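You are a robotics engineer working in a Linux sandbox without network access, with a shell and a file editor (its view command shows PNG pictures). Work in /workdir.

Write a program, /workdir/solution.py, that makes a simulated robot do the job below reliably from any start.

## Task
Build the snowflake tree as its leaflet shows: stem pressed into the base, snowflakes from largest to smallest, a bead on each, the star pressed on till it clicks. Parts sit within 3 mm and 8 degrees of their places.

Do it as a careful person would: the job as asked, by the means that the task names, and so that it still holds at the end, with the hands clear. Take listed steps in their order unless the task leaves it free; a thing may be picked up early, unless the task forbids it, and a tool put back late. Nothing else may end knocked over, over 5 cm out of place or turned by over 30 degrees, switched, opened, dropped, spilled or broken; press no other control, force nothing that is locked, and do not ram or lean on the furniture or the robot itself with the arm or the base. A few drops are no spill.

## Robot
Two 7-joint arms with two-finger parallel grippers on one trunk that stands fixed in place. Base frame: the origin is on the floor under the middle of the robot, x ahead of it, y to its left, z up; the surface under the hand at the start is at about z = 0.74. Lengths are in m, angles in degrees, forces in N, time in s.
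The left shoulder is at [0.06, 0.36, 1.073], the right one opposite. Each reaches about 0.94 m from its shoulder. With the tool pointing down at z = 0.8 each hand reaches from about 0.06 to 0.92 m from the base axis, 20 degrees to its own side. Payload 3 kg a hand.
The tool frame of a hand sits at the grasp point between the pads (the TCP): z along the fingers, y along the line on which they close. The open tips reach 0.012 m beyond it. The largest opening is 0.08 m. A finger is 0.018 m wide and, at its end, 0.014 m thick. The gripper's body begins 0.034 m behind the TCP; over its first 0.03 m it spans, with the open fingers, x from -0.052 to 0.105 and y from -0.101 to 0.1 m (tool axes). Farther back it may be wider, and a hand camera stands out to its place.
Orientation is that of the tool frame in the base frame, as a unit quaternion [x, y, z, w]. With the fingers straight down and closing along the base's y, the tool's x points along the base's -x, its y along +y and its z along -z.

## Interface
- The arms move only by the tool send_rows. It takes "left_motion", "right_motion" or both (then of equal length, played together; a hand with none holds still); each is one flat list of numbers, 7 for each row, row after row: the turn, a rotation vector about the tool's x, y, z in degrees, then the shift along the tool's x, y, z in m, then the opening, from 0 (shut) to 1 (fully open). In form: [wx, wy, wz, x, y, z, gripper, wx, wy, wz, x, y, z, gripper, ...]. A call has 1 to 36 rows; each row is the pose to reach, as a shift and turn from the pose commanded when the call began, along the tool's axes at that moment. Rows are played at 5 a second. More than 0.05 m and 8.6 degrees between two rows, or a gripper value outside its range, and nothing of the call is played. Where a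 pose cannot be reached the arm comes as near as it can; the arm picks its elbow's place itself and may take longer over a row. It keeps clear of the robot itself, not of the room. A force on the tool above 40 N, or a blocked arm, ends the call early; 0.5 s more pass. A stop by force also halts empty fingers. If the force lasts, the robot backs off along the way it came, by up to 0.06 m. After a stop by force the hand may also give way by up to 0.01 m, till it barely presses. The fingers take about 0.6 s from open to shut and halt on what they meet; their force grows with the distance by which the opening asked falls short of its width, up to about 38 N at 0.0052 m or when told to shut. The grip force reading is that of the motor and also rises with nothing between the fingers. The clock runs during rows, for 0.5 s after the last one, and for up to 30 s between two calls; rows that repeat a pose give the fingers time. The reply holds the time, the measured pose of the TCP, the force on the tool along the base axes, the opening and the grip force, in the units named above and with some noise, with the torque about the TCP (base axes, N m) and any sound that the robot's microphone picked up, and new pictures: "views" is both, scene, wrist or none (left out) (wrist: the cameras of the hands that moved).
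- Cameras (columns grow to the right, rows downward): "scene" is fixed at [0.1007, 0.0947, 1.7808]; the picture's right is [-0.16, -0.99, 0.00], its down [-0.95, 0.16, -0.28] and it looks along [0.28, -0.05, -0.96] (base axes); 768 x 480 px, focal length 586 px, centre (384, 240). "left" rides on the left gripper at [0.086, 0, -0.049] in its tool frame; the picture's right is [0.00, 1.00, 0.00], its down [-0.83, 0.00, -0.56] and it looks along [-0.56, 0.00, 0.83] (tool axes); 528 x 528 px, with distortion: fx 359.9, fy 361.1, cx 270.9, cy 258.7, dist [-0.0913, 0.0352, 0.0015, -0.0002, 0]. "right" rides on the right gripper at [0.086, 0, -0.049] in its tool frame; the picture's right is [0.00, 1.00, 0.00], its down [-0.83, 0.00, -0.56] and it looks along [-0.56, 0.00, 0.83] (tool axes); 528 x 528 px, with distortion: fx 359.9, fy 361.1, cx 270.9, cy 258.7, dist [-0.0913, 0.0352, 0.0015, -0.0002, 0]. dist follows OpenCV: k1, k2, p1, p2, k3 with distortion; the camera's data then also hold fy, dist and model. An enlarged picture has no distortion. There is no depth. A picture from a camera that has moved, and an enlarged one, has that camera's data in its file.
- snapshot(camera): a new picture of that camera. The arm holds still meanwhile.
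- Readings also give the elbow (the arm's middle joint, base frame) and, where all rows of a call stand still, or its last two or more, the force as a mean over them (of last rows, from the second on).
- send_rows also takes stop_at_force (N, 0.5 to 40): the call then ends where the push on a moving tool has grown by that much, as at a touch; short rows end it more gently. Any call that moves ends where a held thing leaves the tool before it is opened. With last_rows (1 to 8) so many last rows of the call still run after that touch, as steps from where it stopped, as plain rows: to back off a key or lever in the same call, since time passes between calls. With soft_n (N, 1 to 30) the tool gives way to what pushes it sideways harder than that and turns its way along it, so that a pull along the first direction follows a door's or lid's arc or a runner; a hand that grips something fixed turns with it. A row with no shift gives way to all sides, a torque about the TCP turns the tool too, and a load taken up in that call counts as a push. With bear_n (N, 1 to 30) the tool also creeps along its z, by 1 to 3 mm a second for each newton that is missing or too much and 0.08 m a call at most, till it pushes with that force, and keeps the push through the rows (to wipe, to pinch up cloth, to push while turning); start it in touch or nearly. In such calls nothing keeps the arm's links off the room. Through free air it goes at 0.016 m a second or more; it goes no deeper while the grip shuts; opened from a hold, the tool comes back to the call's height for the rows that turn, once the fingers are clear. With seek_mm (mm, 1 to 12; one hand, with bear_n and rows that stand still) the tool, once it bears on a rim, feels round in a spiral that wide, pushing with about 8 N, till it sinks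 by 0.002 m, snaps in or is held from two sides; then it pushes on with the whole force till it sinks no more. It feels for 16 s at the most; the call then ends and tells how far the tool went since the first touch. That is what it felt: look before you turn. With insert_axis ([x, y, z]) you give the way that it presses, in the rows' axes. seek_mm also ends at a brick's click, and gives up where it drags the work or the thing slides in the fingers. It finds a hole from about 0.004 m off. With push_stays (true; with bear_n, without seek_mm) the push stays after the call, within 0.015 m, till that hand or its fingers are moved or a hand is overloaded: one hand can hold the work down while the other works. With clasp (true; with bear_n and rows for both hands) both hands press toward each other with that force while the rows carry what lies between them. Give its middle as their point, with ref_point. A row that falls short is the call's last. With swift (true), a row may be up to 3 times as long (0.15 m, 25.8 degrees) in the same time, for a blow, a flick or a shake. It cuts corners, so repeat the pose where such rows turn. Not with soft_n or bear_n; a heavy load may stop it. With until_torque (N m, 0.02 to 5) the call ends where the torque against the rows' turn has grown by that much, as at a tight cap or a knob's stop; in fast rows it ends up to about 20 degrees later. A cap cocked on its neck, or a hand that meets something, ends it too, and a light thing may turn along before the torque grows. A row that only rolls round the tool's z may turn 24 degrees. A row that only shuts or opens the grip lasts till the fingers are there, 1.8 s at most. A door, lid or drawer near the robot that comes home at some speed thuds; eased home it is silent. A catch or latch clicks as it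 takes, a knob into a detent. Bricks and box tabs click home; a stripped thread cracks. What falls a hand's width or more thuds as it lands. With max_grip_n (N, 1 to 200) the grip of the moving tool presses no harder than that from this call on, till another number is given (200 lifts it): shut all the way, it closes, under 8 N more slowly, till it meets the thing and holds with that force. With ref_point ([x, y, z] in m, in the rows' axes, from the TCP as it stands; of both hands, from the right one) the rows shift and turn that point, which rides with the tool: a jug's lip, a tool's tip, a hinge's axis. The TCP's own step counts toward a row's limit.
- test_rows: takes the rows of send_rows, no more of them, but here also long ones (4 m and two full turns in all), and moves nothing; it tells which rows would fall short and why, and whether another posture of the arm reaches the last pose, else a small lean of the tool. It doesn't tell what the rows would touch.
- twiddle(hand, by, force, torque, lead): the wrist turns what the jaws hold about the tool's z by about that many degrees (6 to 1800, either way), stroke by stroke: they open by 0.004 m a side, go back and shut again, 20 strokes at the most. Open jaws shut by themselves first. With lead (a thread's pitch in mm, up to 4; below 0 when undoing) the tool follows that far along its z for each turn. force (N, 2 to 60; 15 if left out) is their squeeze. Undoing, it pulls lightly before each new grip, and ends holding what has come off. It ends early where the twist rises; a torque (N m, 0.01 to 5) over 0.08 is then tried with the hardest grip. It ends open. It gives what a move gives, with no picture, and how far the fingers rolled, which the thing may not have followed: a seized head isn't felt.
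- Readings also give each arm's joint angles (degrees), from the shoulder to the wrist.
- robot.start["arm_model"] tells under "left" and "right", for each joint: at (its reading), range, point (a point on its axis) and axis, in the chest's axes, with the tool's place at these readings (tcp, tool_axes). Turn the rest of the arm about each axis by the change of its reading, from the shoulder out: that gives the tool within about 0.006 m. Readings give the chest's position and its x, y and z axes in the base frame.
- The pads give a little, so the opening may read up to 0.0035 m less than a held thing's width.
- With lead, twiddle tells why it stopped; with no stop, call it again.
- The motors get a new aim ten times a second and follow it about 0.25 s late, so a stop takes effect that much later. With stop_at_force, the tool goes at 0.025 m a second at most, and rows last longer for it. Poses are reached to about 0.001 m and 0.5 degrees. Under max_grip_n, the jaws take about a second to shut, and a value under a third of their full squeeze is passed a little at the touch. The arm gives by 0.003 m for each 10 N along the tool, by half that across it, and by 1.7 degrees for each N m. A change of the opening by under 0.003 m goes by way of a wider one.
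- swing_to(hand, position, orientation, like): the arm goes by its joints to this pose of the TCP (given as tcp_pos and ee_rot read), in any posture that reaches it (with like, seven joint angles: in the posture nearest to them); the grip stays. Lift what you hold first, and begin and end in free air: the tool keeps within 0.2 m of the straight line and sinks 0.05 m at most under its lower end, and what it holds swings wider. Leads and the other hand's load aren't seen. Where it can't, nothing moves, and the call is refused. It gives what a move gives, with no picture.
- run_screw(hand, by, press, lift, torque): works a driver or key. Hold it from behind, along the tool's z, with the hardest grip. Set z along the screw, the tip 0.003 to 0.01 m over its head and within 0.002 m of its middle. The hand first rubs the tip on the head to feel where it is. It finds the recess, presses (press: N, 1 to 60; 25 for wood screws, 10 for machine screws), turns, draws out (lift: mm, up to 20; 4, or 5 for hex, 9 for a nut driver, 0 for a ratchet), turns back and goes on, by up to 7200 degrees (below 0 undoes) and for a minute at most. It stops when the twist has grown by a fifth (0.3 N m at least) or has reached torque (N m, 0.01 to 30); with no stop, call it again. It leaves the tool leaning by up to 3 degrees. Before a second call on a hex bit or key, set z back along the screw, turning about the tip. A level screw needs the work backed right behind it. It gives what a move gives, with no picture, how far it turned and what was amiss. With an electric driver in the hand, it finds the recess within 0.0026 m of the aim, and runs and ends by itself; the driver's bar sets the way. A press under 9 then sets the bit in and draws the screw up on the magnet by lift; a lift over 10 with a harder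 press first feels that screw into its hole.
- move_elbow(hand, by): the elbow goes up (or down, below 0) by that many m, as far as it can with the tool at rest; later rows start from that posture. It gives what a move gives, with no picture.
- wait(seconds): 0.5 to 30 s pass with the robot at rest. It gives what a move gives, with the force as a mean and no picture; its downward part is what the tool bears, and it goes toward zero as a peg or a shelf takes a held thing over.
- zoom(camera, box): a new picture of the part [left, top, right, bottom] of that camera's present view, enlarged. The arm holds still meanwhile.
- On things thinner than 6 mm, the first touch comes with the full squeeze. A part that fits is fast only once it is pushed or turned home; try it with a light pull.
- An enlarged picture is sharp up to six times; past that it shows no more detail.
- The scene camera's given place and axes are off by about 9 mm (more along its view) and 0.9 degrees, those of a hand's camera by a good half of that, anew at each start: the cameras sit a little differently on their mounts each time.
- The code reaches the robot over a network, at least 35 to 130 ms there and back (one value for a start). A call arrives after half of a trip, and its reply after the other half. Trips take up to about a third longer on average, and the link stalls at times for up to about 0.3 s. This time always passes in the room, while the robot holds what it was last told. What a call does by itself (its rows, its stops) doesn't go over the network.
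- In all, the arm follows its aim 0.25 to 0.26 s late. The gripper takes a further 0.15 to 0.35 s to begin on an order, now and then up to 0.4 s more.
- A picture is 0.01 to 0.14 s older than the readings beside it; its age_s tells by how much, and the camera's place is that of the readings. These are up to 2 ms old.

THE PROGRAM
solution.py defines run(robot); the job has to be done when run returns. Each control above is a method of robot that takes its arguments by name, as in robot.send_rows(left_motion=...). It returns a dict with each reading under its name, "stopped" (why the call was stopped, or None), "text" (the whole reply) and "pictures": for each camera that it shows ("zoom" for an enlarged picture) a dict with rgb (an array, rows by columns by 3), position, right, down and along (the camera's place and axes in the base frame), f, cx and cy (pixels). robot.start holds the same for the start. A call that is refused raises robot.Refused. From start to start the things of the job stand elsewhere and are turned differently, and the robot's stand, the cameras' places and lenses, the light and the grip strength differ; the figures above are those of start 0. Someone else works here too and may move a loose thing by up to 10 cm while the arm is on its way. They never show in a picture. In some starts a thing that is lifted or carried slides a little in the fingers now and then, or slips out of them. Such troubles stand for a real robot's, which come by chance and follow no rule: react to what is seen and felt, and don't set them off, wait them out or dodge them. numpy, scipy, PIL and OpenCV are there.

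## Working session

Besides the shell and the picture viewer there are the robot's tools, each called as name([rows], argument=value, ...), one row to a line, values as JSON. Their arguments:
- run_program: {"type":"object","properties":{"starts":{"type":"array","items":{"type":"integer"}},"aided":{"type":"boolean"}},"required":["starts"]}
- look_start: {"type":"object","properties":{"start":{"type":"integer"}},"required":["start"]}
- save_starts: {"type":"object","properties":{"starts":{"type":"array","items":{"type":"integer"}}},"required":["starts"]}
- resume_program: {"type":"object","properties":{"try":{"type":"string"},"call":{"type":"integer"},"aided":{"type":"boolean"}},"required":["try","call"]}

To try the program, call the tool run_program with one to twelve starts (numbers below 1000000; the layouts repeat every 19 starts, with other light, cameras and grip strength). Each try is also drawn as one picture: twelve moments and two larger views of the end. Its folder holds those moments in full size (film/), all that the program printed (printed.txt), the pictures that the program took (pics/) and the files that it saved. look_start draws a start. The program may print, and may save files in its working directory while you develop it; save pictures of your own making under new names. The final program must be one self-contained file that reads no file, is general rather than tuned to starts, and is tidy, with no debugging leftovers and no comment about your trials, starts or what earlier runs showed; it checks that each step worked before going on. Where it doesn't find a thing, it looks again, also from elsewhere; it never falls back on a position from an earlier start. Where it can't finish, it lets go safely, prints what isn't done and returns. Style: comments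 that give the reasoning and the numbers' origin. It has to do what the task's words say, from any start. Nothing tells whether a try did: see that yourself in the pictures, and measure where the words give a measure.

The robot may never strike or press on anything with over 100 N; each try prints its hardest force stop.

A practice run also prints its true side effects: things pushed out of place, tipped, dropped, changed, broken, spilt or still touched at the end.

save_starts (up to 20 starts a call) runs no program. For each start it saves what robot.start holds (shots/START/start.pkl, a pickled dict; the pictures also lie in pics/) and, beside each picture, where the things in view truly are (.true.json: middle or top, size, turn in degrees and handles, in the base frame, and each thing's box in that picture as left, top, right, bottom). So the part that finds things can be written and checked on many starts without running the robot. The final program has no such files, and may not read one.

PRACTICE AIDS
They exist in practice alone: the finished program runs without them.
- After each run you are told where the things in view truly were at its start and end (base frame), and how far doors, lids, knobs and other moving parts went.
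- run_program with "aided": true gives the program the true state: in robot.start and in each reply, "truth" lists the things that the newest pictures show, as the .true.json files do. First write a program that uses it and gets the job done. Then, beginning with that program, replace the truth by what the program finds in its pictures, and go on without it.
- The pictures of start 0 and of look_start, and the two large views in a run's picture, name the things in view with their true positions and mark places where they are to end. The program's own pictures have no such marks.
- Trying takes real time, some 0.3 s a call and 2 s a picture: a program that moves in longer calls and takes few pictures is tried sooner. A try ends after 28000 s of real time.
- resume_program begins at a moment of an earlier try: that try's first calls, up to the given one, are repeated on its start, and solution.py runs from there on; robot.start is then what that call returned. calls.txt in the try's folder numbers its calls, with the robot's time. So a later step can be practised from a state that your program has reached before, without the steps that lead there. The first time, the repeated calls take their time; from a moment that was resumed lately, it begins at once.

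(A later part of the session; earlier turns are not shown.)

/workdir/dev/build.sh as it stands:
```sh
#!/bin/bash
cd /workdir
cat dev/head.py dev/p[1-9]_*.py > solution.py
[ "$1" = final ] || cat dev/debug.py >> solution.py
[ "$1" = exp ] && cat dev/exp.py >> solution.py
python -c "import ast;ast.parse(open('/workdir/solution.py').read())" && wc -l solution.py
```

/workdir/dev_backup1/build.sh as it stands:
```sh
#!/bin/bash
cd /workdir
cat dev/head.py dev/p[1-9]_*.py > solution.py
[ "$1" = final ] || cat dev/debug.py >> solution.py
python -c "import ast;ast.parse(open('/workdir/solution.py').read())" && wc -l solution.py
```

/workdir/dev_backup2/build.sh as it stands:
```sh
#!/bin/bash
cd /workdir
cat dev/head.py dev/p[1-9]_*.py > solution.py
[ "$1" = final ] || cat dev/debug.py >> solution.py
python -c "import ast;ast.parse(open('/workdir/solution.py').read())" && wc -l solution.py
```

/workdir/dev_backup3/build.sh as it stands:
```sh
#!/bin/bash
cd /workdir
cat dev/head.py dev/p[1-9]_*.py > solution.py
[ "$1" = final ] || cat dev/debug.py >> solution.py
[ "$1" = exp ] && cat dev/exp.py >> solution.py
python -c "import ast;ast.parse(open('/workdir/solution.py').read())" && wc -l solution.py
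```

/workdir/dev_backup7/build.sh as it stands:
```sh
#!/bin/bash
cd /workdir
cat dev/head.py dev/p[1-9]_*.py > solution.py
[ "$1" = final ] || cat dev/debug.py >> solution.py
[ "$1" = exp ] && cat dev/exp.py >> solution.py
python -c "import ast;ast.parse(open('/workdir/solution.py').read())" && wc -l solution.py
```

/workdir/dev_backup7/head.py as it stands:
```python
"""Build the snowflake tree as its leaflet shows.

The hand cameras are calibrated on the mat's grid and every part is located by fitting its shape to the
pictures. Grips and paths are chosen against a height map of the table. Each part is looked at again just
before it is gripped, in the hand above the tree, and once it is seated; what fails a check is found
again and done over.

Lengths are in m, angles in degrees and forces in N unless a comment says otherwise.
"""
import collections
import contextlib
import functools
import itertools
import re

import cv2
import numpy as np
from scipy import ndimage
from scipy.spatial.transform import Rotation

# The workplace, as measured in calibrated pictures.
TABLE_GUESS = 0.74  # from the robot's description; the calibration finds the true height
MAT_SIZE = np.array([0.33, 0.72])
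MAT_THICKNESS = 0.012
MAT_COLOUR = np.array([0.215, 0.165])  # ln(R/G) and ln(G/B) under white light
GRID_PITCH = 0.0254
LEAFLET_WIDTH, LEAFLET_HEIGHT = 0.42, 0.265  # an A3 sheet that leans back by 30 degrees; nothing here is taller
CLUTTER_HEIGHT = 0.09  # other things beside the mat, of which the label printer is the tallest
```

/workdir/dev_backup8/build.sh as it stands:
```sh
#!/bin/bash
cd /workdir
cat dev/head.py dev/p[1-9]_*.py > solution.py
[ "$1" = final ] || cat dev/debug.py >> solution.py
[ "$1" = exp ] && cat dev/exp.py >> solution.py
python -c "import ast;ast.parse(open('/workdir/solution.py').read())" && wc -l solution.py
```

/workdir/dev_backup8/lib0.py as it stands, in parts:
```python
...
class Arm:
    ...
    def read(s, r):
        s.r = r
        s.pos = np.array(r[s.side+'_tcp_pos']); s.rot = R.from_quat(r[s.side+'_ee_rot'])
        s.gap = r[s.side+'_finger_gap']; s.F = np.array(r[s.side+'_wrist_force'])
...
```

```bash
cd /workdir && cat dev/p7_scout.py
```

```text
# ------------------------------------------------------------------ looking

# Each hand's views for calibration and survey: aim from the mat's middle (y toward the hand's side), distance,
# heading and lean. Steep and slanting views from opposite sides tell the mat's height from the camera's
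# seat; no heading is along the grid, whose thin lines drop out along rows of pixels.
SURVEY = [((0.0, 0.14), 0.40, 200, 25), ((0.0, 0.16), 0.44, 240, -5), ((0.03, 0.16), 0.44, 155, -5),
          ((0.0, 0.08), 0.44, 110, -5), ((0.0, 0.20), 0.38, 65, 34), ((0.02, 0.10), 0.37, 20, 34)]


def framing(shape, place):
    """Points that an enlarged picture has to hold to show the part with a margin."""
    return apply(place, shape.corners * 1.15)


class Scout:
    """Both arms and what they know of the table. One arm works at a time, and the other is parked."""

    def __init__(self, robot):
        readings = dict(robot.start)
        self.sounds = []  # of catches that took or came loose since the last part was picked up
        self.arms = [Arm(robot, side, readings, self.sounds) for side in ("left", "right")]
        self.world = World()
        self.parked = set()
        self.unfound = []  # names and shapes of the parts whose place is not known

    def other(self, arm):
        return self.arms[arm is self.arms[0]]

    def nearer(self, spot):
        """The nearer arm, unless only the other has an empty hand."""
        return min(self.arms, key=lambda arm: (arm.load is not None, apart(arm.shoulder, spot)))

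    def viewpoint(self, arm, aim, distance, heading, lean):
        """The hand pose that has `aim` in the middle of the picture, moved toward easy reach if need be."""
        hand = pose(hand_turn(heading, lean))
        camera = hand @ arm.mount
        hand = shifted(hand, aim - distance * camera[:3, 2] - camera[:3, 3])
        easy = unit((arm.shoulder + [0.45, 0, 0] - hand[:3, 3]) * [1, 1, 0])
        return min((shifted(hand, easy * moved) for moved in np.arange(0, 0.25, 0.02)),
                   key=lambda moved: max(arm.strain(moved), 5))

    def view_from(self, arm, aim, distance, heading, lean):
        """A list of the one view taken from there, or an empty one if the hand cannot get there."""
        hand = self.viewpoint(arm, aim, distance, heading, lean)
        if self.world.mat is not None:
            room = widened(self.world.heights(), 0.02)
            hand = shifted(hand, UP * max(0.0, arm.rise_needed(hand, room, arm.gap) + 0.03))
        if arm.strain(hand) > 5 or not self.reaches(arm, hand):
            return []
        self.go(arm, hand)
        return [arm.look()]

    def park(self, arm):
        """Out of the other hand's way, with the camera looking at the tree's top from the side."""
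        if arm not in self.parked:
            aim = np.array([0.6, 0, 0.95]) if self.world.tree is None else self.world.tree[:3, 3] + UP * 0.15
            sight = aim - (arm.shoulder + [0.33, 0.15 * arm.sign, 0.02])
            lean = angle_between(unit(sight), -UP) - 34  # the camera looks 34 degrees off the fingers
            spot = self.viewpoint(arm, aim, np.linalg.norm(sight), bearing(-sight), -lean)
            heights = self.world.heights()
            if arm.flipped:
                arm.line(shifted(arm.hand, UP * max((spot - arm.hand)[2, 3], 0.0)))
                arm.unwind(spot, heights)
            arm.travel(spot, heights)
            if arm.wound_up and not arm.load:
                arm.unwind(spot, heights)
            self.parked.add(arm)

    def call_up(self, arm):
        """Park the other arm, and this one too if it has to be unwound."""
        self.park(self.other(arm))
        if arm.flipped or arm.wound_up and not arm.load:
            self.park(arm)

    def reaches(self, arm, *poses):
        self.call_up(arm)
        return arm.reaches(*poses)

    def go(self, arm, hand, above=0.0):
        """Go to that height above a pose, with the forearm so placed that the hand can go on down to it."""
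        self.call_up(arm)
        self.parked.discard(arm)
        arm.travel(shifted(hand, UP * above), self.world.heights(), above)

    def survey(self):
        """Find the mat, calibrate both cameras on it, map the ground and find the parts."""
        world, views = self.world, []
        height = TABLE_GUESS + MAT_THICKNESS
        for ahead, aside in ((0.58, 0.15), (0.45, 0.3), (0.72, 0.2), (0.6, 0.0)):
            for arm in self.arms:
                for view in self.view_from(arm, np.array([ahead, aside * arm.sign, height]), 0.52, 180, 15):
                    view.learn_cast()
                    views.append(view)
            mat = find_mat(views, height) if views else None
            if mat is not None:
                break
        else:
            raise GiveUp("the mat was not found")
        results = []
        for arm in reversed(self.arms):
            own = []
            for turn in (0, 12):  # a second round, turned a little, if the grid does not fit
                for (ahead, aside), distance, heading, lean in SURVEY:
                    own += self.view_from(arm, apply(mat, [ahead, aside * arm.sign, 0]), distance,
                                          (heading + turn) * arm.sign, lean)
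                *result, share = calibrate(own[::-1] if turn else own, arm.lens)
                if share > 0.7:
                    break
            else:
                raise GiveUp(f"the {arm.side} camera could not be calibrated")
            arm.lens.doubt = 0.0008
            results.append(result)
            views += own
        height, turn = np.mean(results, axis=0)
        mat = pose(turn_about("z", wrapped(turn, 90)), [*mat[:2, 3], height])
        for reach in (0.02, 0.005):  # it was first seen through uncalibrated cameras
            mat = world.mat = fit(alone(MAT), mat, views, [0.01, 0.01, 0.1, 20, 20, 0.01], reach=reach)[0]
        world.ground, world.floor = map_ground(views, world.mat)
        self.unfound = ([("base", BASE), ("stem", STEM), ("star", STAR)] + [("bead", BEAD)] * 7
                        + [(f"flake {level + 1}", flake) for level, flake in enumerate(FLAKES)])
        self.find_in(views, world.on_mat(CELL_PLACES, 0.15))
        self.sweep()
        if self.unfound:
            raise GiveUp("these were not found: " + ", ".join(name for name, _ in self.unfound))
        for part in world.loose:
            world.note_fixture(part)

    def find_in(self, views, area, support=0.0):
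        """Look for the unfound parts in these views, within an area of the map."""
        world = self.world
        for name, shape in dict.fromkeys(self.unfound if views else ()):
            free = area & (world.floor < world.mat[2, 3] + 0.03)
            for part in world.loose:
                if part.shape.colour == shape.colour:  # seen aslant, a bead would pass for a higher one beside it
                    free &= ~within(part.place[:3, 3], 0.015 + (support if shape is BEAD else 0))
            if world.tree is not None:
                free &= ~within(world.tree[:3, 3], 0.012)
            wanted = self.unfound.count((name, shape))
            for place in find_all(shape, views, world, free, wanted, support) if free.any() else ():
                self.unfound.remove((name, shape))
                if shape is BASE:
                    world.tree = pose(world.mat[:3, :3], [*place[:2, 3], world.mat[2, 3] - BASE.bottom])
                    world.built = alone(BASE)
                else:
                    world.loose.append(Part(name, shape, place))

    def look_round(self, spot, distance):
        """Views of a spot from up to four sides."""
        arm = self.nearer(spot)
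        aim = np.array([spot[0], spot[1], self.world.mat[2, 3]])
        return [view for heading, lean in ((230, 10), (160, 10), (90, 15), (30, 34))
                for view in self.view_from(arm, aim, distance, heading * arm.sign, lean)]

    def miss_knocked(self, views, spot):
        """A part that falls may knock others away: those near the spot that are not in their places are unfound."""
        world = self.world
        for part in world.loose:
            if apart(part.place[:3, 3], spot) < 0.12:
                heights = world.blinds(part)
                clear = [view for view in views if view.shows(view.project(part.place[:3, 3]))
                         and in_sight(apply(part.place, part.shape.corners), view.eye, heights).mean() > 0.7]
                place, quality = fit(alone(part.shape), part.place, clear, [3, 3, 5, 2, 2, 1], heights=heights)
                if clear and (quality < GOOD_FIT or difference(place, part.place)[0] > 0.004):
                    self.lose(part)

    def lose(self, part):
        self.world.forget(part)
        self.unfound.append((part.name, part.shape))

    def search(self, views, area):
        """Look for the unfound parts on the ground, and then on top of other things."""
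        self.find_in(views, area)
        world = self.world
        tops = np.where(world.ground < world.mat[2, 3] + 0.03, world.heights() - world.mat[2, 3], 0)
        for support in np.arange(0.015, STEM.top, 0.015):
            that_high = widened((abs(tops - support) < 0.01).astype(np.uint8), 0.02) > 0
            self.find_in(views, area & that_high, support)

    def sweep(self):
        """Look for the unfound parts over the whole mat and the table round it."""
        for ahead, aside in ((0, 0.2), (0, -0.2), (0.15, 0), (-0.12, 0), (0, 0.45), (0, -0.45)):
            if self.unfound:
                spot = apply(self.world.mat, [ahead, aside, 0])
                self.search(self.look_round(spot, 0.40), within(spot, 0.32))

    def find_tree_again(self):
        """The base lies loose, so someone may have moved it, with all that is on it."""
        world = self.world
        top, seat = self.tree_top()[-1]
        area = within(world.tree[:3, 3], 0.13)
        known = world.fixtures.copy()
        world.fixtures[within(world.tree[:3, 3], 0.16)] = world.tree[2, 3] + STEM.top  # it may be anywhere in there
        try:
            views = self.look_round(world.tree[:3, 3], 0.38)
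        finally:
            world.fixtures = known
        support = 0.0 if top is BASE else seat[2, 3] - BASE.bottom - 0.008
        fits = [fit(self.tree_top(), pose(world.tree[:3, :3], [*seed[:2, 3], world.tree[2, 3]]), views,
                    [0.01, 0.01, 8, 5, 5, 0.3], spins(10, 20, 30) if top.step else ())
                for seed in sightings(top, views, world, area, 4, support)]
        place, quality = max(fits, key=lambda entry: entry[1], default=(None, 0.0))
        if quality < FAINT_FIT:
            raise Mishap("the tree is not found again")
        turn = turn_about("z", bearing(place[:3, 0]) - bearing(world.tree[:3, 0]))
        world.built = [(shape, pose(turn) @ seat if shape.step else seat) for shape, seat in world.built]
        world.tree[:2, 3], world.sway = place[:2, 3], np.zeros(3)

    def look_at(self, arm, part):
        """A list of one enlarged view of a loose part, or an empty one if other things hide two thirds of it."""
        in_view = in_sight(apply(part.place, part.shape.corners), arm.eye_at(arm.hand), self.world.blinds(part))
        return [arm.look(framing(part.shape, part.place))] if in_view.mean() > 0.33 else []

    def refit(self, part, place, views, turn, shift, reach):
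        """Fit a loose part to one view, which tells little about height and tilt, or a shift along a lying stem."""
        along = 0.4 if part.shape is STEM and place[2, 2] < 0.9 else shift
        pivot = pose(turn_about("z", bearing(place[:3, 2])), place[:3, 3])
        return fit(alone(part.shape), place, views, [1, 1, turn, along, shift, 0.3], (), pivot, reach,
                   self.world.blinds(part))

    def inspect(self, arm, part):
        """Refine the part's place from where the hand is; returns how far it was off (m, degrees)."""
        world, shape, before = self.world, part.shape, part.place
        place, views = before, self.look_at(arm, part)
        if views and shape is BEAD:  # the way its axis points is plain only from near by
            place, _ = fit(alone(shape), place, views, [8, 8, 8, 5, 5, 1.5], tilts(20, 45, 70, 90),
                           reach=0.008, heights=world.blinds(part))
            place = world.grounded(shape, world.rested(shape, shape.upright(place)), views[0].eye)
        if views:
            place, quality = self.refit(part, place, views, 8, 5, 0.008)
            if quality < GOOD_FIT:
                raise Mishap("it is not where it was seen")
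            part.place = world.rested(shape, shape.like(before, place))
        return difference(before, part.place)

    def is_still_there(self, arm, part):
        """A last look with the fingers round the part, where it is shaded and may be half hidden."""
        views = self.look_at(arm, part)
        place, quality = self.refit(part, part.place, views, 3, 2, 0.005)
        return not views or (quality > FAINT_FIT and difference(place, part.place)[0] < 0.0035)

    def watch(self, arm, points):
        """The parked camera's view of what this arm is doing."""
        view = self.other(arm).look(points)
        arm.hide_in(view, HAND_BOXES)
        return view

    def inspect_load(self, arm, views):
        """Refine how the part lies in the fingers; returns how far it was off (m, degrees)."""
        load, shape = arm.load, arm.load.shape
        guess = arm.hand @ load.placing
        # It turns most easily about the line between the pads. Each step of the search moves its far end by 8 mm.
        pivot = pose(arm.hand[:3, :3], guess[:3, 3] if shape is BEAD else apply(arm.hand, UP * PAD_MIDDLE))
        lever = np.linalg.norm(apply(guess, shape.corners) - pivot[:3, 3], axis=1).max()
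        step = min(11.0, np.degrees(0.008 / lever))
        turns = [np.multiply(axis, way * step) for axis in ((0, 1, 0), (0, 2, 0), (1, 0, 0), (0, 0, 1), (0, 3, 0))
                 for way in (1, -1)]
        along_pads, reach = (1.5, 0.006) if shape is BEAD else (2.5, 0.008)
        place, quality = fit(STEM_OVER_BASE if shape is STEM else alone(shape), guess, views,
                             [4, 8, 4, along_pads, 1, 1.5], turns, pivot, reach)
        if quality < GOOD_FIT:
            raise Mishap("it cannot be made out in the fingers")
        load.placing = np.linalg.inv(arm.hand) @ shape.like(guess, place)
        hide(shape.pieces, place, views)
        return difference(guess, arm.hand @ load.placing)

    def tree_top(self):
        """What shows of the tree from above: the star or the stem's free end, and the last flake or the base."""
        built = self.world.built
        widest = [entry for entry in built if entry[0].kind in ("base", "flake")][-1]
        if len(built) == 1 or built[-1][0] is STAR:
            return [widest] if len(built) == 1 else [built[-1], widest]
        return alone(bare_stem(max([0.024] + [seat[2, 3] + shape.top for shape, seat in built[2:]]))) + [widest]

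    def inspect_tree(self, views):
        """Refine where the empty base stands, or later how the stem sways. False if the tree is not there."""
        world = self.world
        empty = len(world.built) == 1
        place, quality = fit(self.tree_top(), world.swayed_tree, views,
                             [0.01, 0.01, 0.01, 3, 3, 0.3] if empty else [0.5, 0.5, 0.1, 0.5, 0.5, 0.8])
        if quality < (GOOD_FIT if empty else FAINT_FIT):
            return False
        if empty:
            world.tree[:2, 3] = place[:2, 3]
        else:
            world.sway = (apply(place, UP * STEM.top) - world.tree[:3, 3]) * [1, 1, 0]
        return True

    def inspect_finished(self):
        """Measure how the finished tree leans and how star and flakes are turned; each hides some of the next."""
        world = self.world
        arm, ahead = self.nearer(world.tree[:3, 3]), bearing(world.tree[:3, 0])
        # From above the lean shows best, and from 45 degrees the lower flakes.
        views = [view for height, distance, heading, lean in ((0.19, 0.22, 180, 15), (0.09, 0.28, 205, -11))
                 for view in self.view_from(arm, apply(world.tree, UP * height), distance,
                                            ahead + heading * arm.sign, lean)]
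        views.append(self.watch(arm, np.vstack([framing(shape, world.tree @ seat) for shape, seat in world.built[2:]])))
        for index, (shape, seat) in reversed(list(enumerate(world.built))[2:]):
            place = world.swayed_tree @ seat
            if shape.step:
                place, quality = fit(alone(shape), place, views, [1, 1, 8, *[3 if shape is STAR else 1.5] * 2, 1.5],
                                     spins(10, 20, 30))
                if quality < (GOOD_FIT if shape is STAR else FAINT_FIT):
                    raise Mishap(f"a {shape.kind} is not seen on the finished tree")
                world.built[index] = shape, pose(turn_about("z", bearing(place[:3, 0]) - ahead), seat[:3, 3])
            if shape is STAR:
                world.sway = (place - world.tree)[:3, 3] * [1, 1, 0] * STEM.top / seat[2, 3]
            hide(shape.pieces, place, views, 1)
```

```bash
cd /workdir && grep -v "fit0\|found" runs/037_start0/log.txt | cut -c1-230 | sed -n '1,200p' | awk 'NR<=8 || /\[(1[12][0-9]) /' ; cat runs/037_start0/printed.txt; grep -B1 -h swing_to runs/026_start*/log.txt | grep travel | cut -c1-170 | head -20
```

```text
[1 5s]   travel right [ 0.427 -0.422  1.112] head -112 tilt 41 J [ 23 -48 -44 152  11  59 -85] model roll -66 bend 74
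[3 7s]   travel left [0.479 0.149 1.174] head 180 tilt 15 J [ 10  -8  14 110   8  91  22] model roll -68 bend 91
[7 14s]   travel left [0.425 0.421 1.112] head 112 tilt 41 J [ 23 -47 -44 152  12  59 -86] model roll 67 bend 75
[9 16s]     move_elbow
[11 22s]   travel right [ 0.479 -0.15   1.174] head 180 tilt 15 J [-54 -24  66 109  24  97   7] model roll 68 bend 91
[14 24s]     move_elbow
[16 28s]   travel right [ 0.442 -0.113  1.067] head 160 tilt 25 J [-38 -10  60 123  25  83  33] model roll 85 bend 80
[20 32s]   travel right [ 0.391 -0.065  1.053] head 120 tilt 5 J [-32 -46  66 136  39  71  71] model roll 151 bend 59
[110 237s]     move_elbow
[112 243s]   travel right [ 0.408 -0.415  1.107] head -101 tilt 39 J [ -21  -32   -6  147   35   78 -117] model roll -74 bend 80
[115 250s]   travel right [ 0.5  -0.44  0.98] head -30 tilt 34 J [ -43  -18   28  162  -42    1 -122] model roll -69 bend 7
[116 252s]     swing_to
[116 252s] FLIP right [-54.9, -21.7, 54.7, 163.6, 20.9, -0.1, -168.6] False
[117 255s] NOW right [-164.7, -13.1, 146.0, 157.4, -39.1, -16.0, -146.2] False
[118 258s]     send_rows right {} [0.4801, -0.4338, 0.9151] [0.6, 0.4, -0.4] 0.0801 None right hand out of reach, approached as far as the arm can: row 8 (row 8: joint 5, 6 at its end (1 is at the shoulder); short by 0.011 m and 6
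[118 258s]   travel right [ 0.408 -0.415  1.107] head -101 tilt 39 J [-150  -17  136  125 -163  -33    6] model roll -107 bend 19
[118 258s] AFTER right [-150.5, -17.3, 136.4, 124.6, -163.4, -32.7, 5.7] True [ 0.4801 -0.4338  0.9151]
[119 259s]     send_rows right {} [0.48, -0.4342, 0.9159] [0.0, -0.1, -0.3] 0.0801 None right hand out of reach, approached as far as the arm can: row 1 (row 1: joint 5, 6 at its end (1 is at the shoulder); short by 0.019 m and 0.
[120 266s]     swing_to
[121 268s]     move_elbow
[123 270s]   travel right [ 0.408 -0.415  1.107] head -101 tilt 39 J [  -9  -33  -16  148   30   75 -112] model roll -74 bend 80
[124 271s]     move_elbow
[127 279s]   travel right [ 0.5  -0.29  0.98] head -30 tilt 34 J [-16 -17  26 157 -51  18 -94] model roll -46 bend 24
[128 281s]     swing_to
[128 281s] FLIP right [-47.2, -32.6, 69.0, 160.6, 18.2, 11.0, -143.0] False
[129 283s] NOW right [-117.0, -15.2, 128.2, 159.9, -9.5, -11.7, -145.7] False
between grips: the right hand did not get to where it was sent (it fell behind)
Stopped, because experiment over. Not done: stem, flake 1, bead 1, flake 2, bead 2, flake 3, bead 3, flake 4, bead 4, flake 5, bead 5, flake 6, bead 6, flake 7, bead 7, star.
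[99 184s]   travel right [ 0.435 -0.425  1.108] head -117 tilt 39 J [-129   83  116  150  -39   66  -42] model roll -61 bend 69
[104 186s]   travel right [ 0.424 -0.419  1.109] head -111 tilt 39 J [-128   83  116  149  -35   70  -49] model roll -67 bend 74
[403 654s]   travel left [0.427 0.42  1.107] head 112 tilt 38 J [-138   67  121  152  -20   61  -60] model roll 65 bend 72
[465 758s]   travel right [ 0.424 -0.419  1.109] head -111 tilt 39 J [-132   77  118  150  -28   66  -53] model roll -66 bend 74
[129 234s]   travel right [ 0.442 -0.429  1.109] head -122 tilt 39 J [-132   78  117  151  -36   60  -41] model roll -58 bend 66
[391 677s]   travel left [0.435 0.425 1.11 ] head 119 tilt 41 J [-136   73  118  152  -27   59  -50] model roll 61 bend 69
```

```bash
cd /workdir && cat dev/p4_world.py | sed -n '1,290p'
```

```text
# ------------------------------------------------------------------ the table and what is on it
# Maps have one cell for each 2 mm square of the table in reach; rows run along x and columns along y.

CELL = 0.002
MAP_CORNER = np.array([0.0, -0.8])
MAP_SHAPE = (650, 800)
CELL_PLACES = np.stack(np.indices(MAP_SHAPE), axis=-1) * CELL + MAP_CORNER


def cell_of(points):
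    cells = np.round((np.asarray(points)[..., :2] - MAP_CORNER) / CELL).astype(int)
    return tuple(np.moveaxis(np.clip(cells, 0, np.array(MAP_SHAPE) - 1), -1, 0))


def within(point, radius):
    return np.linalg.norm(CELL_PLACES - point[:2], axis=-1) < radius


def widened(heights, by):
    return cv2.dilate(heights, disc(round(by / CELL)))


def in_sight(points, eye, heights):
    """Which of these points are not hidden from the eye by what the map has within 15 cm of them."""
    rays = points[:, None] + unit(eye - points)[:, None] * np.geomspace(0.003, 0.15, 30)[:, None]
    return np.all(heights[cell_of(rays)] < rays[..., 2] + 0.001, axis=1)


def stamp(heights, shape, place, corner=MAP_CORNER):
    """Raise the map to the top of each of the shape's pieces."""
    for piece in shape.pieces:
        points = apply(place, piece)
        cells = (points[:, :2] - corner) / CELL
        first = np.maximum(cells.min(axis=0).astype(int), 0)
        window = heights[tuple(map(slice, first, np.maximum(cells.max(axis=0).astype(int) + 2, first)))]
        if window.size:
            hull = cv2.convexHull(np.round((cells - first)[:, ::-1] * 16).astype(np.int32))
            mask = cv2.fillConvexPoly(np.zeros(window.shape, np.uint8), hull, 1, shift=4)
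            np.maximum(window, mask * points[:, 2].max(), out=window)


WHOLE_MAP = np.s_[0:MAP_SHAPE[0], 0:MAP_SHAPE[1]]


def window_round(area, margin):
    """The part of the map that holds this area and so many cells around it."""
    return tuple(slice(max(cells.min() - margin, 0), cells.max() + margin) for cells in np.nonzero(area))


def from_above(view, colour, height, window=WHOLE_MAP):
    """The view's score for that colour on the level plane at that height, and where it shows that plane."""
    places, frame = CELL_PLACES[window], view.frame
    camera = np.array([[view.focal[0], 0, view.centre[0]], [0, view.focal[1], view.centre[1]], [0, 0, 1]])
    plane = np.column_stack([[0, CELL, 0], [CELL, 0, 0], np.append(places[0, 0], height) - frame[:3, 3]])
    shown = (view.hidden == 0).astype(np.float32)
    layers = cv2.warpPerspective(cv2.merge([view.score(colour) * shown, shown]), camera @ frame[:3, :3].T @ plane,
                                 places.shape[1::-1], flags=cv2.INTER_LINEAR | cv2.WARP_INVERSE_MAP)
    return np.moveaxis(layers, -1, 0)


def agreement(views, colour, height, window=WHOLE_MAP):
    """Mean score over the views that show a cell: high only where the colour really lies at that height."""
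    score, shown = sum(from_above(view, colour, height, window) for view in views)
    return score / np.maximum(shown, 1)


def find_mat(views, height):
    """The mat's middle and turn as a pose, or None if the views do not show all of it."""
    mask = cv2.morphologyEx((agreement(views, "mat", height) > 0.5).astype(np.uint8), cv2.MORPH_OPEN, disc(3))
    points = CELL_PLACES[largest_patch(mask > 0)]
    if len(points) * CELL ** 2 < 0.5 * MAT_SIZE.prod():
        return None
    middle, sides, turn = cv2.minAreaRect(points.astype(np.float32))
    turn = wrapped(turn + (90 if sides[0] > sides[1] else 0), 180)
    return pose(turn_about("z", turn), [*middle, height]) if abs(np.sort(sides) - MAT_SIZE).max() < 0.06 else None


def find_leaflet(taken, area):
    """The middle of the leaflet's foot as a pose, x to the rear: the best straight edge of its width. Or None."""
    half = round(LEAFLET_WIDTH / 2 / CELL) + 12
    window = window_round(area, half)
    offsets = (np.stack(np.indices((2 * half + 1,) * 2), axis=-1) - half) * CELL
    best, foot = 0.5, None  # a clean edge gives 1
    for turn in np.arange(-35, 35, 0.5):
        behind, along = np.moveaxis(offsets @ turn_about("z", turn)[:2, :2], -1, 0)
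        inside = (abs(behind - 0.01) < 0.01) & (abs(along) < LEAFLET_WIDTH / 2)
        around = (abs(behind) < 0.02) & (abs(along) < LEAFLET_WIDTH / 2 + 0.02) & ~inside
        match = cv2.filter2D(taken[window], cv2.CV_32F, inside / inside.sum() - around / around.sum()) * area[window]
        if match.max() > best:
            spot = CELL_PLACES[window].reshape(-1, 2)[np.argmax(match)]
            best, foot = match.max(), pose(turn_about("z", turn), [*spot, 0])
    return foot


def map_ground(views, mat):
    """Heights of the table, the mat and what stands beside it; and the same without what juts out of the printer."""
    table = mat[2, 3] - MAT_THICKNESS
    ahead, aside = np.moveaxis((CELL_PLACES - mat[:2, 3]) @ mat[:2, :2], -1, 0)
    off_mat = np.maximum(abs(ahead) - MAT_SIZE[0] / 2, abs(aside) - MAT_SIZE[1] / 2)
    # A cell that any view shows as bare table has nothing on it. Of the others, the leaflets and the printer
    # are grey or white. Before the mat there is only the table's edge.
    bare = functools.reduce(np.maximum, (from_above(view, "table", table)[0] for view in views)) > 0.5
    taken = ~bare & (agreement(views, "white", table) > 0.3) & (off_mat > 0.003) & (ahead > -MAT_SIZE[0] / 2)
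    taken = cv2.morphologyEx(taken.astype(np.uint8), cv2.MORPH_OPEN, disc(2))
    taken = cv2.morphologyEx(taken, cv2.MORPH_CLOSE, disc(4))
    foot = find_leaflet(taken, (ahead > 0) & (off_mat < 0.2) & (abs(aside) < MAT_SIZE[1] / 2))
    # The printer stands beside the mat; what is behind it may be as tall as a leaflet.
    tall = (ahead > MAT_SIZE[0] / 2 + 0.1) | (abs(aside) < MAT_SIZE[1] / 2)
    solid = cv2.morphologyEx(taken, cv2.MORPH_OPEN, np.ones((13, 13)))  # a square, to keep the printer's corners
    printer = cv2.dilate(solid * ~tall, np.ones((5, 3)))  # blur and shade take 4 mm off its front and 2 mm off a side
    rise = (solid | printer) * np.where(tall, LEAFLET_HEIGHT, CLUTTER_HEIGHT)
    if foot is not None:  # it is some 6 mm thick, and hides the table behind it and a wedge at each side
        behind, along = np.moveaxis((CELL_PLACES - foot[:2, 3]) @ foot[:2, :2], -1, 0)
        beside = abs(along) - LEAFLET_WIDTH / 2
        rise[(behind > -0.02) & (beside < 0.02 + 2 * behind) & (beside < 0.1)] = 0
        sheet = (behind > -0.001) & (beside < 0.003)
        rise[sheet] = np.minimum(0.006 + behind[sheet] * np.tan(np.radians(60)), LEAFLET_HEIGHT)
    # The mat is mapped 1 mm small: beads lean on its edge, and a finger may graze that.
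    floor = ground = (table + np.maximum(rise, (off_mat < -0.001) * MAT_THICKNESS)).astype(np.float32)
    # The table shows under the printer's tear bar and label, so these are added from their measures.
    for inset, jut in np.round(PRINTER_OVERHANGS / CELL).astype(int):
        roof = cv2.erode(np.where(printer, floor, 0), np.ones((1, 2 * inset + 1)))
        ground = np.maximum(ground, cv2.dilate(roof, np.ones((jut + 1, 1)), anchor=(0, 0)))
    return ground, floor


def rests(shape):
    """The ways a part can lie: its turn, its origin's height over the ground, and heights at which it shows.

    The kit holds flakes on 12 mm posts and the stem in a 16 mm block. A fallen stem may have its shaft or its
    collar on the base, and a fallen star may stand on two points. The last way is the flattest.
    """
    level = np.eye(3)
    return {
        "flake": [(level, 0.014, [0.016], range(0, 60, 10)), (level, 0.002, [0.004], range(0, 60, 10))],
        "bead": [(level, 0.0075, [0.004], [0])],
        "base": [(level, 0.022, [0.022], [0])],
        "stem": [(level, 0.016, [0.06, 0.09, 0.12, 0.15], [0]),
                 (turn_about("y", 75), 0.012, [0.025, 0.04], range(0, 360, 6)),
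                 (turn_about("y", 99), 0.034, [0.02], range(0, 360, 6)),
                 (turn_about("y", 93.5), 0.012, [0.007], range(0, 360, 6))],
        "star": [(level, 0.036, [0.03, 0.045], range(0, 180, 15)),
                 (turn_about("y", 72), 0.021, [0.015, 0.03], range(0, 360, 15)),
                 (turn_about("x", 90), 0.006, [0.008], range(0, 360, 15))],
    }[shape.kind]


def sightings(shape, views, world, area, count, support=0.0):
    """The `count` likeliest placings of a shape in an area of the map, from matching its plan to the colours.

    support: the height over the mat of what it lies on.
    """
    half = round(np.linalg.norm(shape.corners, axis=1).max() / CELL) + 6
    window = window_round(area, half)
    found = []
    for turn, lift, levels, yaws in rests(shape):
        evidence = np.mean([agreement(views, shape.colour, world.mat[2, 3] + support + level, window)
                            for level in levels], axis=0)
        if shape is BEAD:  # the round corners of the other job's red card would pass for beads
            card = cv2.morphologyEx((evidence > 0.5).astype(np.uint8), cv2.MORPH_OPEN, disc(10))
            evidence *= cv2.dilate(card, disc(15)) == 0
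        matches = []
        for yaw in yaws:
            plan = np.zeros((2 * half + 1,) * 2, np.float32)
            stamp(plan, shape, pose(turn_about("z", yaw) @ turn, UP * lift), np.full(2, -half * CELL))
            inside = plan > max(min(levels) - 0.005, 0)
            around = (cv2.dilate(inside.astype(np.uint8), disc(4)) > 0) & ~inside
            matches.append(cv2.filter2D(evidence, -1, inside / inside.sum() - around / around.sum()))
        best = np.max(matches, axis=0) * area[window]
        for row, column in np.argwhere((best > 0.15) & (best == cv2.dilate(best, disc(6)))):
            spot = CELL_PLACES[window][row, column]
            yaw = yaws[np.argmax([match[row, column] for match in matches])]
            found.append((best[row, column],
                          pose(turn_about("z", yaw) @ turn, [*spot, world.level_at(spot) + support + lift])))
    return [place for _, place in sorted(found, key=lambda entry: -entry[0])[:count]]


def find_all(shape, views, world, area, wanted, support=0.0):
    """Up to `wanted` separate placings of the shape that fit the views well, best first."""
    # A bead's plan says nothing about its axis; other parts may be propped up on something.
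    turns = tilts(45, 90) if shape is BEAD else tilts(15) if support else ()
    fits, doubt, heights = [], [20, 20, 20, 5, 5, 6], world.blinds()
    for seed in sightings(shape, views, world, area, wanted + 3, support):
        showing = [view for view in views if view.shows(view.project(seed[:3, 3]))]
        fits.append(fit(alone(shape), seed, showing, doubt, turns, heights=heights))
        if shape is STAR:  # only the socket tells which of its points is the top
            fits[-1] = max((fit(alone(STAR), fits[-1][0] @ pose(turn_about("y", turn)), showing, doubt, heights=heights)
                            for turn in range(0, 360, 72)), key=lambda entry: entry[1])
        if wanted == 1 and fits[-1][1] > PLAIN_FIT:
            break
    places = []
    for place, quality in sorted(fits, key=lambda entry: -entry[1]):
        sunk = apply(place, shape.corners)[:, 2].min() < world.mat[2, 3] - MAT_THICKNESS - 0.005
        if (quality > GOOD_FIT and area[cell_of(place[:3, 3])] and not sunk
                and all(difference(place, other)[0] > 0.015 for other in places)):
            places.append(world.rested(shape, shape.upright(place)))
    return places[:wanted]


class Part:
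    """A loose part and where it was last seen."""

    def __init__(self, name, shape, place):
        self.name, self.shape, self.place = name, shape, place


class World:
    """What is known of the table: the ground, the loose parts and the tree so far."""

    def __init__(self):
        self.mat = None
        self.ground = self.floor = np.full(MAP_SHAPE, TABLE_GUESS + LEAFLET_HEIGHT, np.float32)  # till it is mapped
        self.fixtures = np.zeros(MAP_SHAPE, np.float32)  # the posts and blocks that hold the parts
        self.loose = []
        self.tree = None  # the top of the base's hole, turned as the mat is
        self.sway = np.zeros(3)  # how far the stem's tip is off the upright: it has a degree of play in the base
        self.built = []  # shapes on the tree, each with its seat in the tree's frame

    @property
    def swayed_tree(self):
        return pose(turn_between(UP, unit(UP * STEM.top + self.sway)) @ self.tree[:3, :3], self.tree[:3, 3])

    def on_mat(self, points, margin=0.0):
        local = (np.asarray(points)[..., :2] - self.mat[:2, 3]) @ self.mat[:2, :2]
        return np.all(abs(local) < MAT_SIZE / 2 + margin, axis=-1)

    def level_at(self, point):
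        return self.mat[2, 3] - (0.0 if self.on_mat(point) else MAT_THICKNESS)

    def room_on_mat(self, heights):
        """For each cell, how far the bare mat extends round it on that map."""
        return ndimage.distance_transform_edt(abs(heights - self.mat[2, 3]) < 0.001) * CELL

    def forget(self, part):
        self.loose = [other for other in self.loose if other is not part]

    def rested(self, shape, place):
        """The placing made exact where it is within the fit's error of lying flat on its support."""
        doubt = {"bead": 11, "stem": 2}.get(shape.kind, 4)
        for turn, lift, _, _ in rests(shape):
            up = place[:3, :3] @ turn.T @ UP
            height = self.level_at(place[:3, 3]) + lift
            if angle_between(up, UP) < doubt and abs(place[2, 3] - height) < 0.003:
                return pose(turn_between(up, UP) @ place[:3, :3], [*place[:2, 3], height])
        return place

    def grounded(self, shape, place, eye):
        """One view tells distance poorly. Move the part along the line of sight onto the ground, if that is near."""
        lowest = min(apply(place, shape.corners), key=lambda corner: corner[2])
        rise, sight = self.level_at(lowest) - lowest[2], place[:3, 3] - eye
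        return shifted(place, sight * rise / sight[2]) if abs(rise) < 0.005 else place

    def note_fixture(self, part):
        """A part that stands clear of the ground stands on something that will stay there."""
        sizes = {"flake": (0.011, 0.020), "stem": (0.026, 0.016), "star": (0.004, 0.014)}  # radius and height
        if part.shape.kind in sizes and part.place[2, 3] > self.mat[2, 3] + 0.012:
            radius, top = sizes[part.shape.kind]
            self.fixtures[within(part.place[:3, 3], radius)] = self.mat[2, 3] + top

    def heights(self, without=None, built=None, overhangs=True):
        """The height map, less one loose part, with the tree as built so far or as given."""
        heights = np.maximum(self.ground if overhangs else self.floor, self.fixtures)
        for part in self.loose:
            if part is not without:
                stamp(heights, part.shape, part.place)
        for shape, seat in self.built if built is None else built:
            stamp(heights, shape, self.swayed_tree @ seat)
        return heights

    def lying_on(self, part):
        """The other loose parts that lie over some of this one."""
        corners, covers = apply(part.place, part.shape.corners), []
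        for other in self.loose:
            if other.place[2, 3] > part.place[2, 3] + 0.001 and apart(other.place[:3, 3], part.place[:3, 3]) < 0.12:
                tops = np.zeros(MAP_SHAPE, np.float32)
                stamp(tops, other.shape, other.place)
                if np.any(tops[cell_of(corners)] > corners[:, 2]):
                    covers.append(other)
        return covers

    def blinds(self, part=None):
        """What may hide that part from a camera: the height map without it, widened by the map's error."""
        return widened(self.heights(part), CELL)
```

```bash
cd /workdir && cat dev/p6_plan.py; awk 'length>120' dev/p*.py dev/head.py; cp -r dev dev_backup9; dev/build.sh final && python - <<'E'
import ast,re,collections
src=open('solution.py').read()
t=ast.parse(src)
names=[]
for n in ast.walk(t):
    if isinstance(n,(ast.FunctionDef,ast.ClassDef)): names.append(n.name)
for n in t.body:
    if isinstance(n,ast.Assign):
        for x in ast.walk(n.targets[0]):
            if isinstance(x,ast.Name): names.append(x.id)
    if isinstance(n,(ast.Import,ast.ImportFrom)): names+= [a.asname or a.name for a in n.names]
print([n for n in set(names) if len(re.findall(r'\b'+n+r'\b',src))<2])
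E
python -m pyflakes solution.py 2>&1 | head
```

```text
# ------------------------------------------------------------------ choosing grips

SLACK = 0.010  # the fingers open this much wider than the part
TIP_ROOM = 0.003  # kept between the hand and what is under it: the errors of the map and of the arm
QUIET_FALL = 0.075  # a part may slide this far down the stem without a thud
LIFT = 0.025  # a part is clear of its holder once it is lifted this far

Plan = collections.namedtuple("Plan", "cost part arm hand way_out width end fall")


def flake_grips(shape, place):
    """The pads meet the outer corners of two neighbouring diamonds and stay outside the branches.

    These end at 0.42 of the radius. With the hub on the camera's side, it is clear of the palm and in plain
    view. The other way round serves for a flake that is low on the stem, or lies in a tight spot.
    """
    ways = (180, 0, 0), (180, 15, 3), (180, 30, 10), (0, 0, 15), (0, -15, 18), (0, -30, 20)  # heading, lean and cost
    for notch, (way, lean, cost) in itertools.product(range(30, 360, 60), ways):
        pads = place @ pose(hand_turn(notch + way, lean), towards(notch) * (0.5 * shape.radius + 0.009) + UP * 0.003)
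        yield pads, pads[:3, 3], 1.08 * shape.radius, cost


def star_grips(place):
    """By its faces, or less firmly by two of its points, from any direction round the line between the pads."""
    # The turn about its face's normal, the heading, the height over its middle, the width and a cost.
    holds = (0, 0, 0.0, 0.012, 0), (0, 90, 0.008, 0.0495, 5), (144, 90, 0.008, 0.0495, 10), (216, 90, 0.008, 0.0495, 10)
    for (turn, heading, along, width, cost), way, lean in itertools.product(holds, (0, 180), range(-180, 180, 10)):
        middle = place @ pose(turn_about("y", turn)) @ pose(hand_turn(heading + way, lean), UP * along)
        for aside in (0, -3, 3):
            yield (middle @ pose(place=[aside / 1000, 0, 0]), middle[:3, 3], width,
                   cost + angle_between(middle[:3, 2], -UP) / 12 + aside ** 2 / 6)


def round_grips(shape, place):
    """Grips on a bead or the stem, with the line between the pads level."""
    axis = place[:3, 2]
    # Where along its axis it is held, and a cost.
    if shape is BEAD:
        holds = [(0.0, 0)]
    elif axis[2] > 0.97:  # the tip stays 16 mm short of the palm, but a full tree leaves only its last 13 mm free
        holds = [(0.149, 0), (0.163, 15)]
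    else:  # a lying stem is clear of the mat nearer its collar
        holds = [(0.09, 0), (0.065, 1), (0.115, 2), (0.04, 3), (0.14, 4)]
    width = 0.021 if shape is BEAD else 0.007
    headings = [bearing(axis), bearing(axis) + 180, *(range(0, 360, 15) if shape is BEAD or axis[2] > 0.97 else ())]
    # Off the pads' middle, the fingers fit beside the mat's edge or the leaflet's foot.
    leans, asides = (0, 8, -8, 12, -12, 17, -17, 24, 30, -30, 40), (0, -3, 3, -5, 5)
    for (along, cost), heading, lean, aside in itertools.product(holds, headings, leans, asides):
        held = apply(place, UP * along)
        # The pads should close across the axis. A bead is round up to 45 degrees off that; beyond, it turns
        # till its flat ends meet the pads, which is good only for setting it aside.
        askew = abs(towards(heading + 90) @ axis)
        cost += 12 * askew + 20 * ramp(askew, 0.55, 0.7) + abs(lean) / 12 + aside ** 2 / 6
        pads = pose(hand_turn(heading, lean), held + towards(heading) * aside / 1000)
        yield pads, held, width, cost
        # In a tight spot, one finger passes a bead with only 1.5 mm to spare.
        for way in (1, -1) if shape is BEAD else ():
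            yield pads @ pose(place=[0, way * (SLACK / 2 - 0.0015), 0]), held, width, cost + 6


def grips(shape, place):
    """Ways to hold the part, handiest first: the pose of the pads' middle, the point held, its width, and a cost."""
    ways = star_grips(place) if shape is STAR else (flake_grips if shape.kind == "flake" else round_grips)(shape, place)
    return sorted(ways, key=lambda way: way[3])


class Room:
    """A height map with the margin that a hand needs at rest (2 mm), and with those that it would like to have."""

    def __init__(self, heights):
        self.tight = widened(heights, 0.002)
        self.easy = [widened(heights, margin) for margin in (0.004, 0.012)]


class Target:
    """Where a part is to go, the map of what it meets there, and how far from there it may be let go.

    tips: by how much it may be tipped when it is let go, to keep the hand nearer to upright.
    """

    def __init__(self, seat, heights, most_fall, tips=(0,)):
        self.seat, self.room, self.most_fall, self.tips = seat, Room(heights), most_fall, tips

    def best_hand(self, arm, shape, placing, width, coming_from, cost_per_degree=0.017):
        """The cheapest hand pose that seats a part so held: (cost, pose, how far above it the hand has to stop)."""
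        options = []
        for flip, spin in itertools.product((0, 180) if shape.flips else (0,), range(0, 360, shape.step or 15)):
            exact = self.seat[:3, :3] @ turn_about("z", spin) @ turn_about("x", flip) @ placing[:3, :3].T
            lean = angle_between(exact[:, 2], -UP)
            for tip in {min(tip, lean) for tip in self.tips}:
                if lean - tip < 96:
                    turn = turn_by(unit(cross(exact[:, 2], -UP)) * np.radians(tip)) @ exact
                    hand = pose(turn, self.seat[:3, 3] - turn @ placing[:3, 3])
                    strain = max(arm.strain(hand), arm.strain(shifted(hand, UP * (self.most_fall + 0.035))))
                    options.append((strain + (lean - tip) / 12 + (tip / 15) ** 2
                                    + cost_per_degree * difference(hand, coming_from)[1], hand))
        load = [apply(placing, shape.corners)] if any(self.tips) else []  # tipped, it reaches below its seat
        best = np.inf, None, None
        for cost, hand in sorted(options, key=lambda option: option[0]):
            if cost >= best[0]:
                break
            fall = max(0.0, arm.rise_needed(hand, self.room.tight, width + SLACK, load) + TIP_ROOM)
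            # A falling flake may turn by some degrees.
            cost += (100 if shape.step else 20) * fall + 12 * ramp(fall, QUIET_FALL, QUIET_FALL + 0.015)
            if fall <= self.most_fall and cost < best[0]:
                best = cost, hand, fall
        return best


def plans(arms, part, heights, target, failed=(), overhangs=None):
    """Ways to pick the part up and bring it to the target, cheapest first.

    The cost adds up the arm's strain, the hand's lean, its nearness to other things, how much of the part these
    hide from the camera, the part's fall, and how many of the failed plans had much the same grip.
    overhangs: a map of things that only the fingers' ends pass under, coming and going along their own axis.
    """
    room = Room(heights)
    found, least = [], {}
    for (pads, held, width, cost), arm in itertools.product(grips(part.shape, part.place), arms):
        bound = found[0].cost if len(found) >= 4 else np.inf
        if cost > bound:
            break
        hand = pads @ pose(place=-UP * PAD_MIDDLE)
        cost += arm.strain(hand) + 15 * max(0.0, -arm.sign * hand[1, 3])  # each hand is best on its own side
        cost += 5 * sum(np.all(np.less(difference(old.hand, hand), (0.015, 25))) for old in failed if old.arm is arm)
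        if hand[2, 2] > -0.7 or cost >= bound:
            continue
        rise = max(0.0, arm.rise_needed(hand, room.tight, width + SLACK) + TIP_ROOM)
        hand = shifted(hand, UP * rise)
        across, _, along = (held - hand[:3, 3]) @ hand[:3, :3]
        if abs(across) > 0.006 or along > 0.0115:  # the part would be at the pads' very edge
            continue
        way_out = UP if overhangs is None else -hand[:3, 2]
        if overhangs is not None and arm.rise_needed(hand, overhangs, width + SLACK, exempt=LIFT) > 0:
            continue
        cost += 200 * rise + 8 * ramp(along, 0.0085, 0.0115)
        cost += sum(4 * ramp(arm.rise_needed(hand, easy, width + SLACK), 0, 0.01) for easy in room.easy)
        cost += 6 * np.mean(~in_sight(apply(part.place, part.shape.corners[::7]), arm.eye_at(hand), room.tight))
        placing = np.linalg.inv(hand) @ part.place
        key = arm, *np.round(placing[:3, 2:].ravel(), 3)  # grips that differ by a turn about the part's axis end alike
        if cost + least.get(key, 0.0) < bound:
            more, end, fall = target.best_hand(arm, part.shape, placing, width, hand)
            least[key] = min(least.get(key, np.inf), more)
            if end is not None:
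                found.append(Plan(cost + more, part, arm, hand, way_out, width, end, fall))
                found.sort(key=lambda plan: plan.cost)
    return found


def pushes(arms, part, heights, level):
    """Ways to push a bead over the level ground under it with the side of the shut fingers, best first.

    A bead is easy to grip with 3 cm of bare ground round it, and nothing tall within the palm's 11 cm.
    """
    start, room = part.place[:3, 3], widened(heights, 0.004)
    bare, open_air = (ndimage.distance_transform_edt(area) * CELL
                      for area in (abs(heights - level) < 0.001, heights < level + 0.03))
    # The camera trails or leads, and the hand leans over the bead to keep off what stands behind that.
    holds = (180, 0), (180, 12), (180, 24), (180, 30), (0, 0), (0, -12)
    found = []
    for length, direction in itertools.product((0.03, 0.05, 0.075), range(0, 360, 15)):
        way = towards(direction) * length
        cells = cell_of(np.linspace(start, start + way, 20))
        if bare[cells].min() < min(BEAD.radius, bare[cells][0]):
            continue
        cost = 30 * length + 5 * ramp(bare[cells][-1], 0.03, 0.01) + 20 * ramp(open_air[cells][-1], 0.11, 0.03)
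        for arm, (turn, lean), aside in itertools.product(arms, holds, (0, 5, -5, 10, -10)):
            behind = (0.009 + BEAD.radius + TIP_ROOM) * (1 if turn else -1)
            hand = pose(hand_turn(direction + turn, lean), start) @ pose(place=[behind, aside / 1000, 0])
            spare = apply(hand, finger_skin(0))[:, 2].min() - level - TIP_ROOM
            hand = hand @ pose(place=-UP * spare / hand[2, 2])
            path = [shifted(hand, way * share) for share in (0, 0.5, 1)]
            strain = max(map(arm.strain, path))
            if strain < np.inf and all(arm.rise_needed(step, room, 0.0) < 0 for step in path):
                found.append(Plan(cost + strain + abs(lean) / 12 + abs(aside) / 5, part, arm, hand, UP, 0, path[-1], 0))
    return sorted(found, key=lambda plan: plan.cost)


2196 solution.py
[]
python3.13: No module named pyflakes
```

```bash
cd /workdir && dev/build.sh && python -c "print([(s,s%19) for s in (354,360,343,345,348,351)])"
```

```text
2307 solution.py
[(354, 12), (360, 18), (343, 1), (345, 3), (348, 6), (351, 9)]
```

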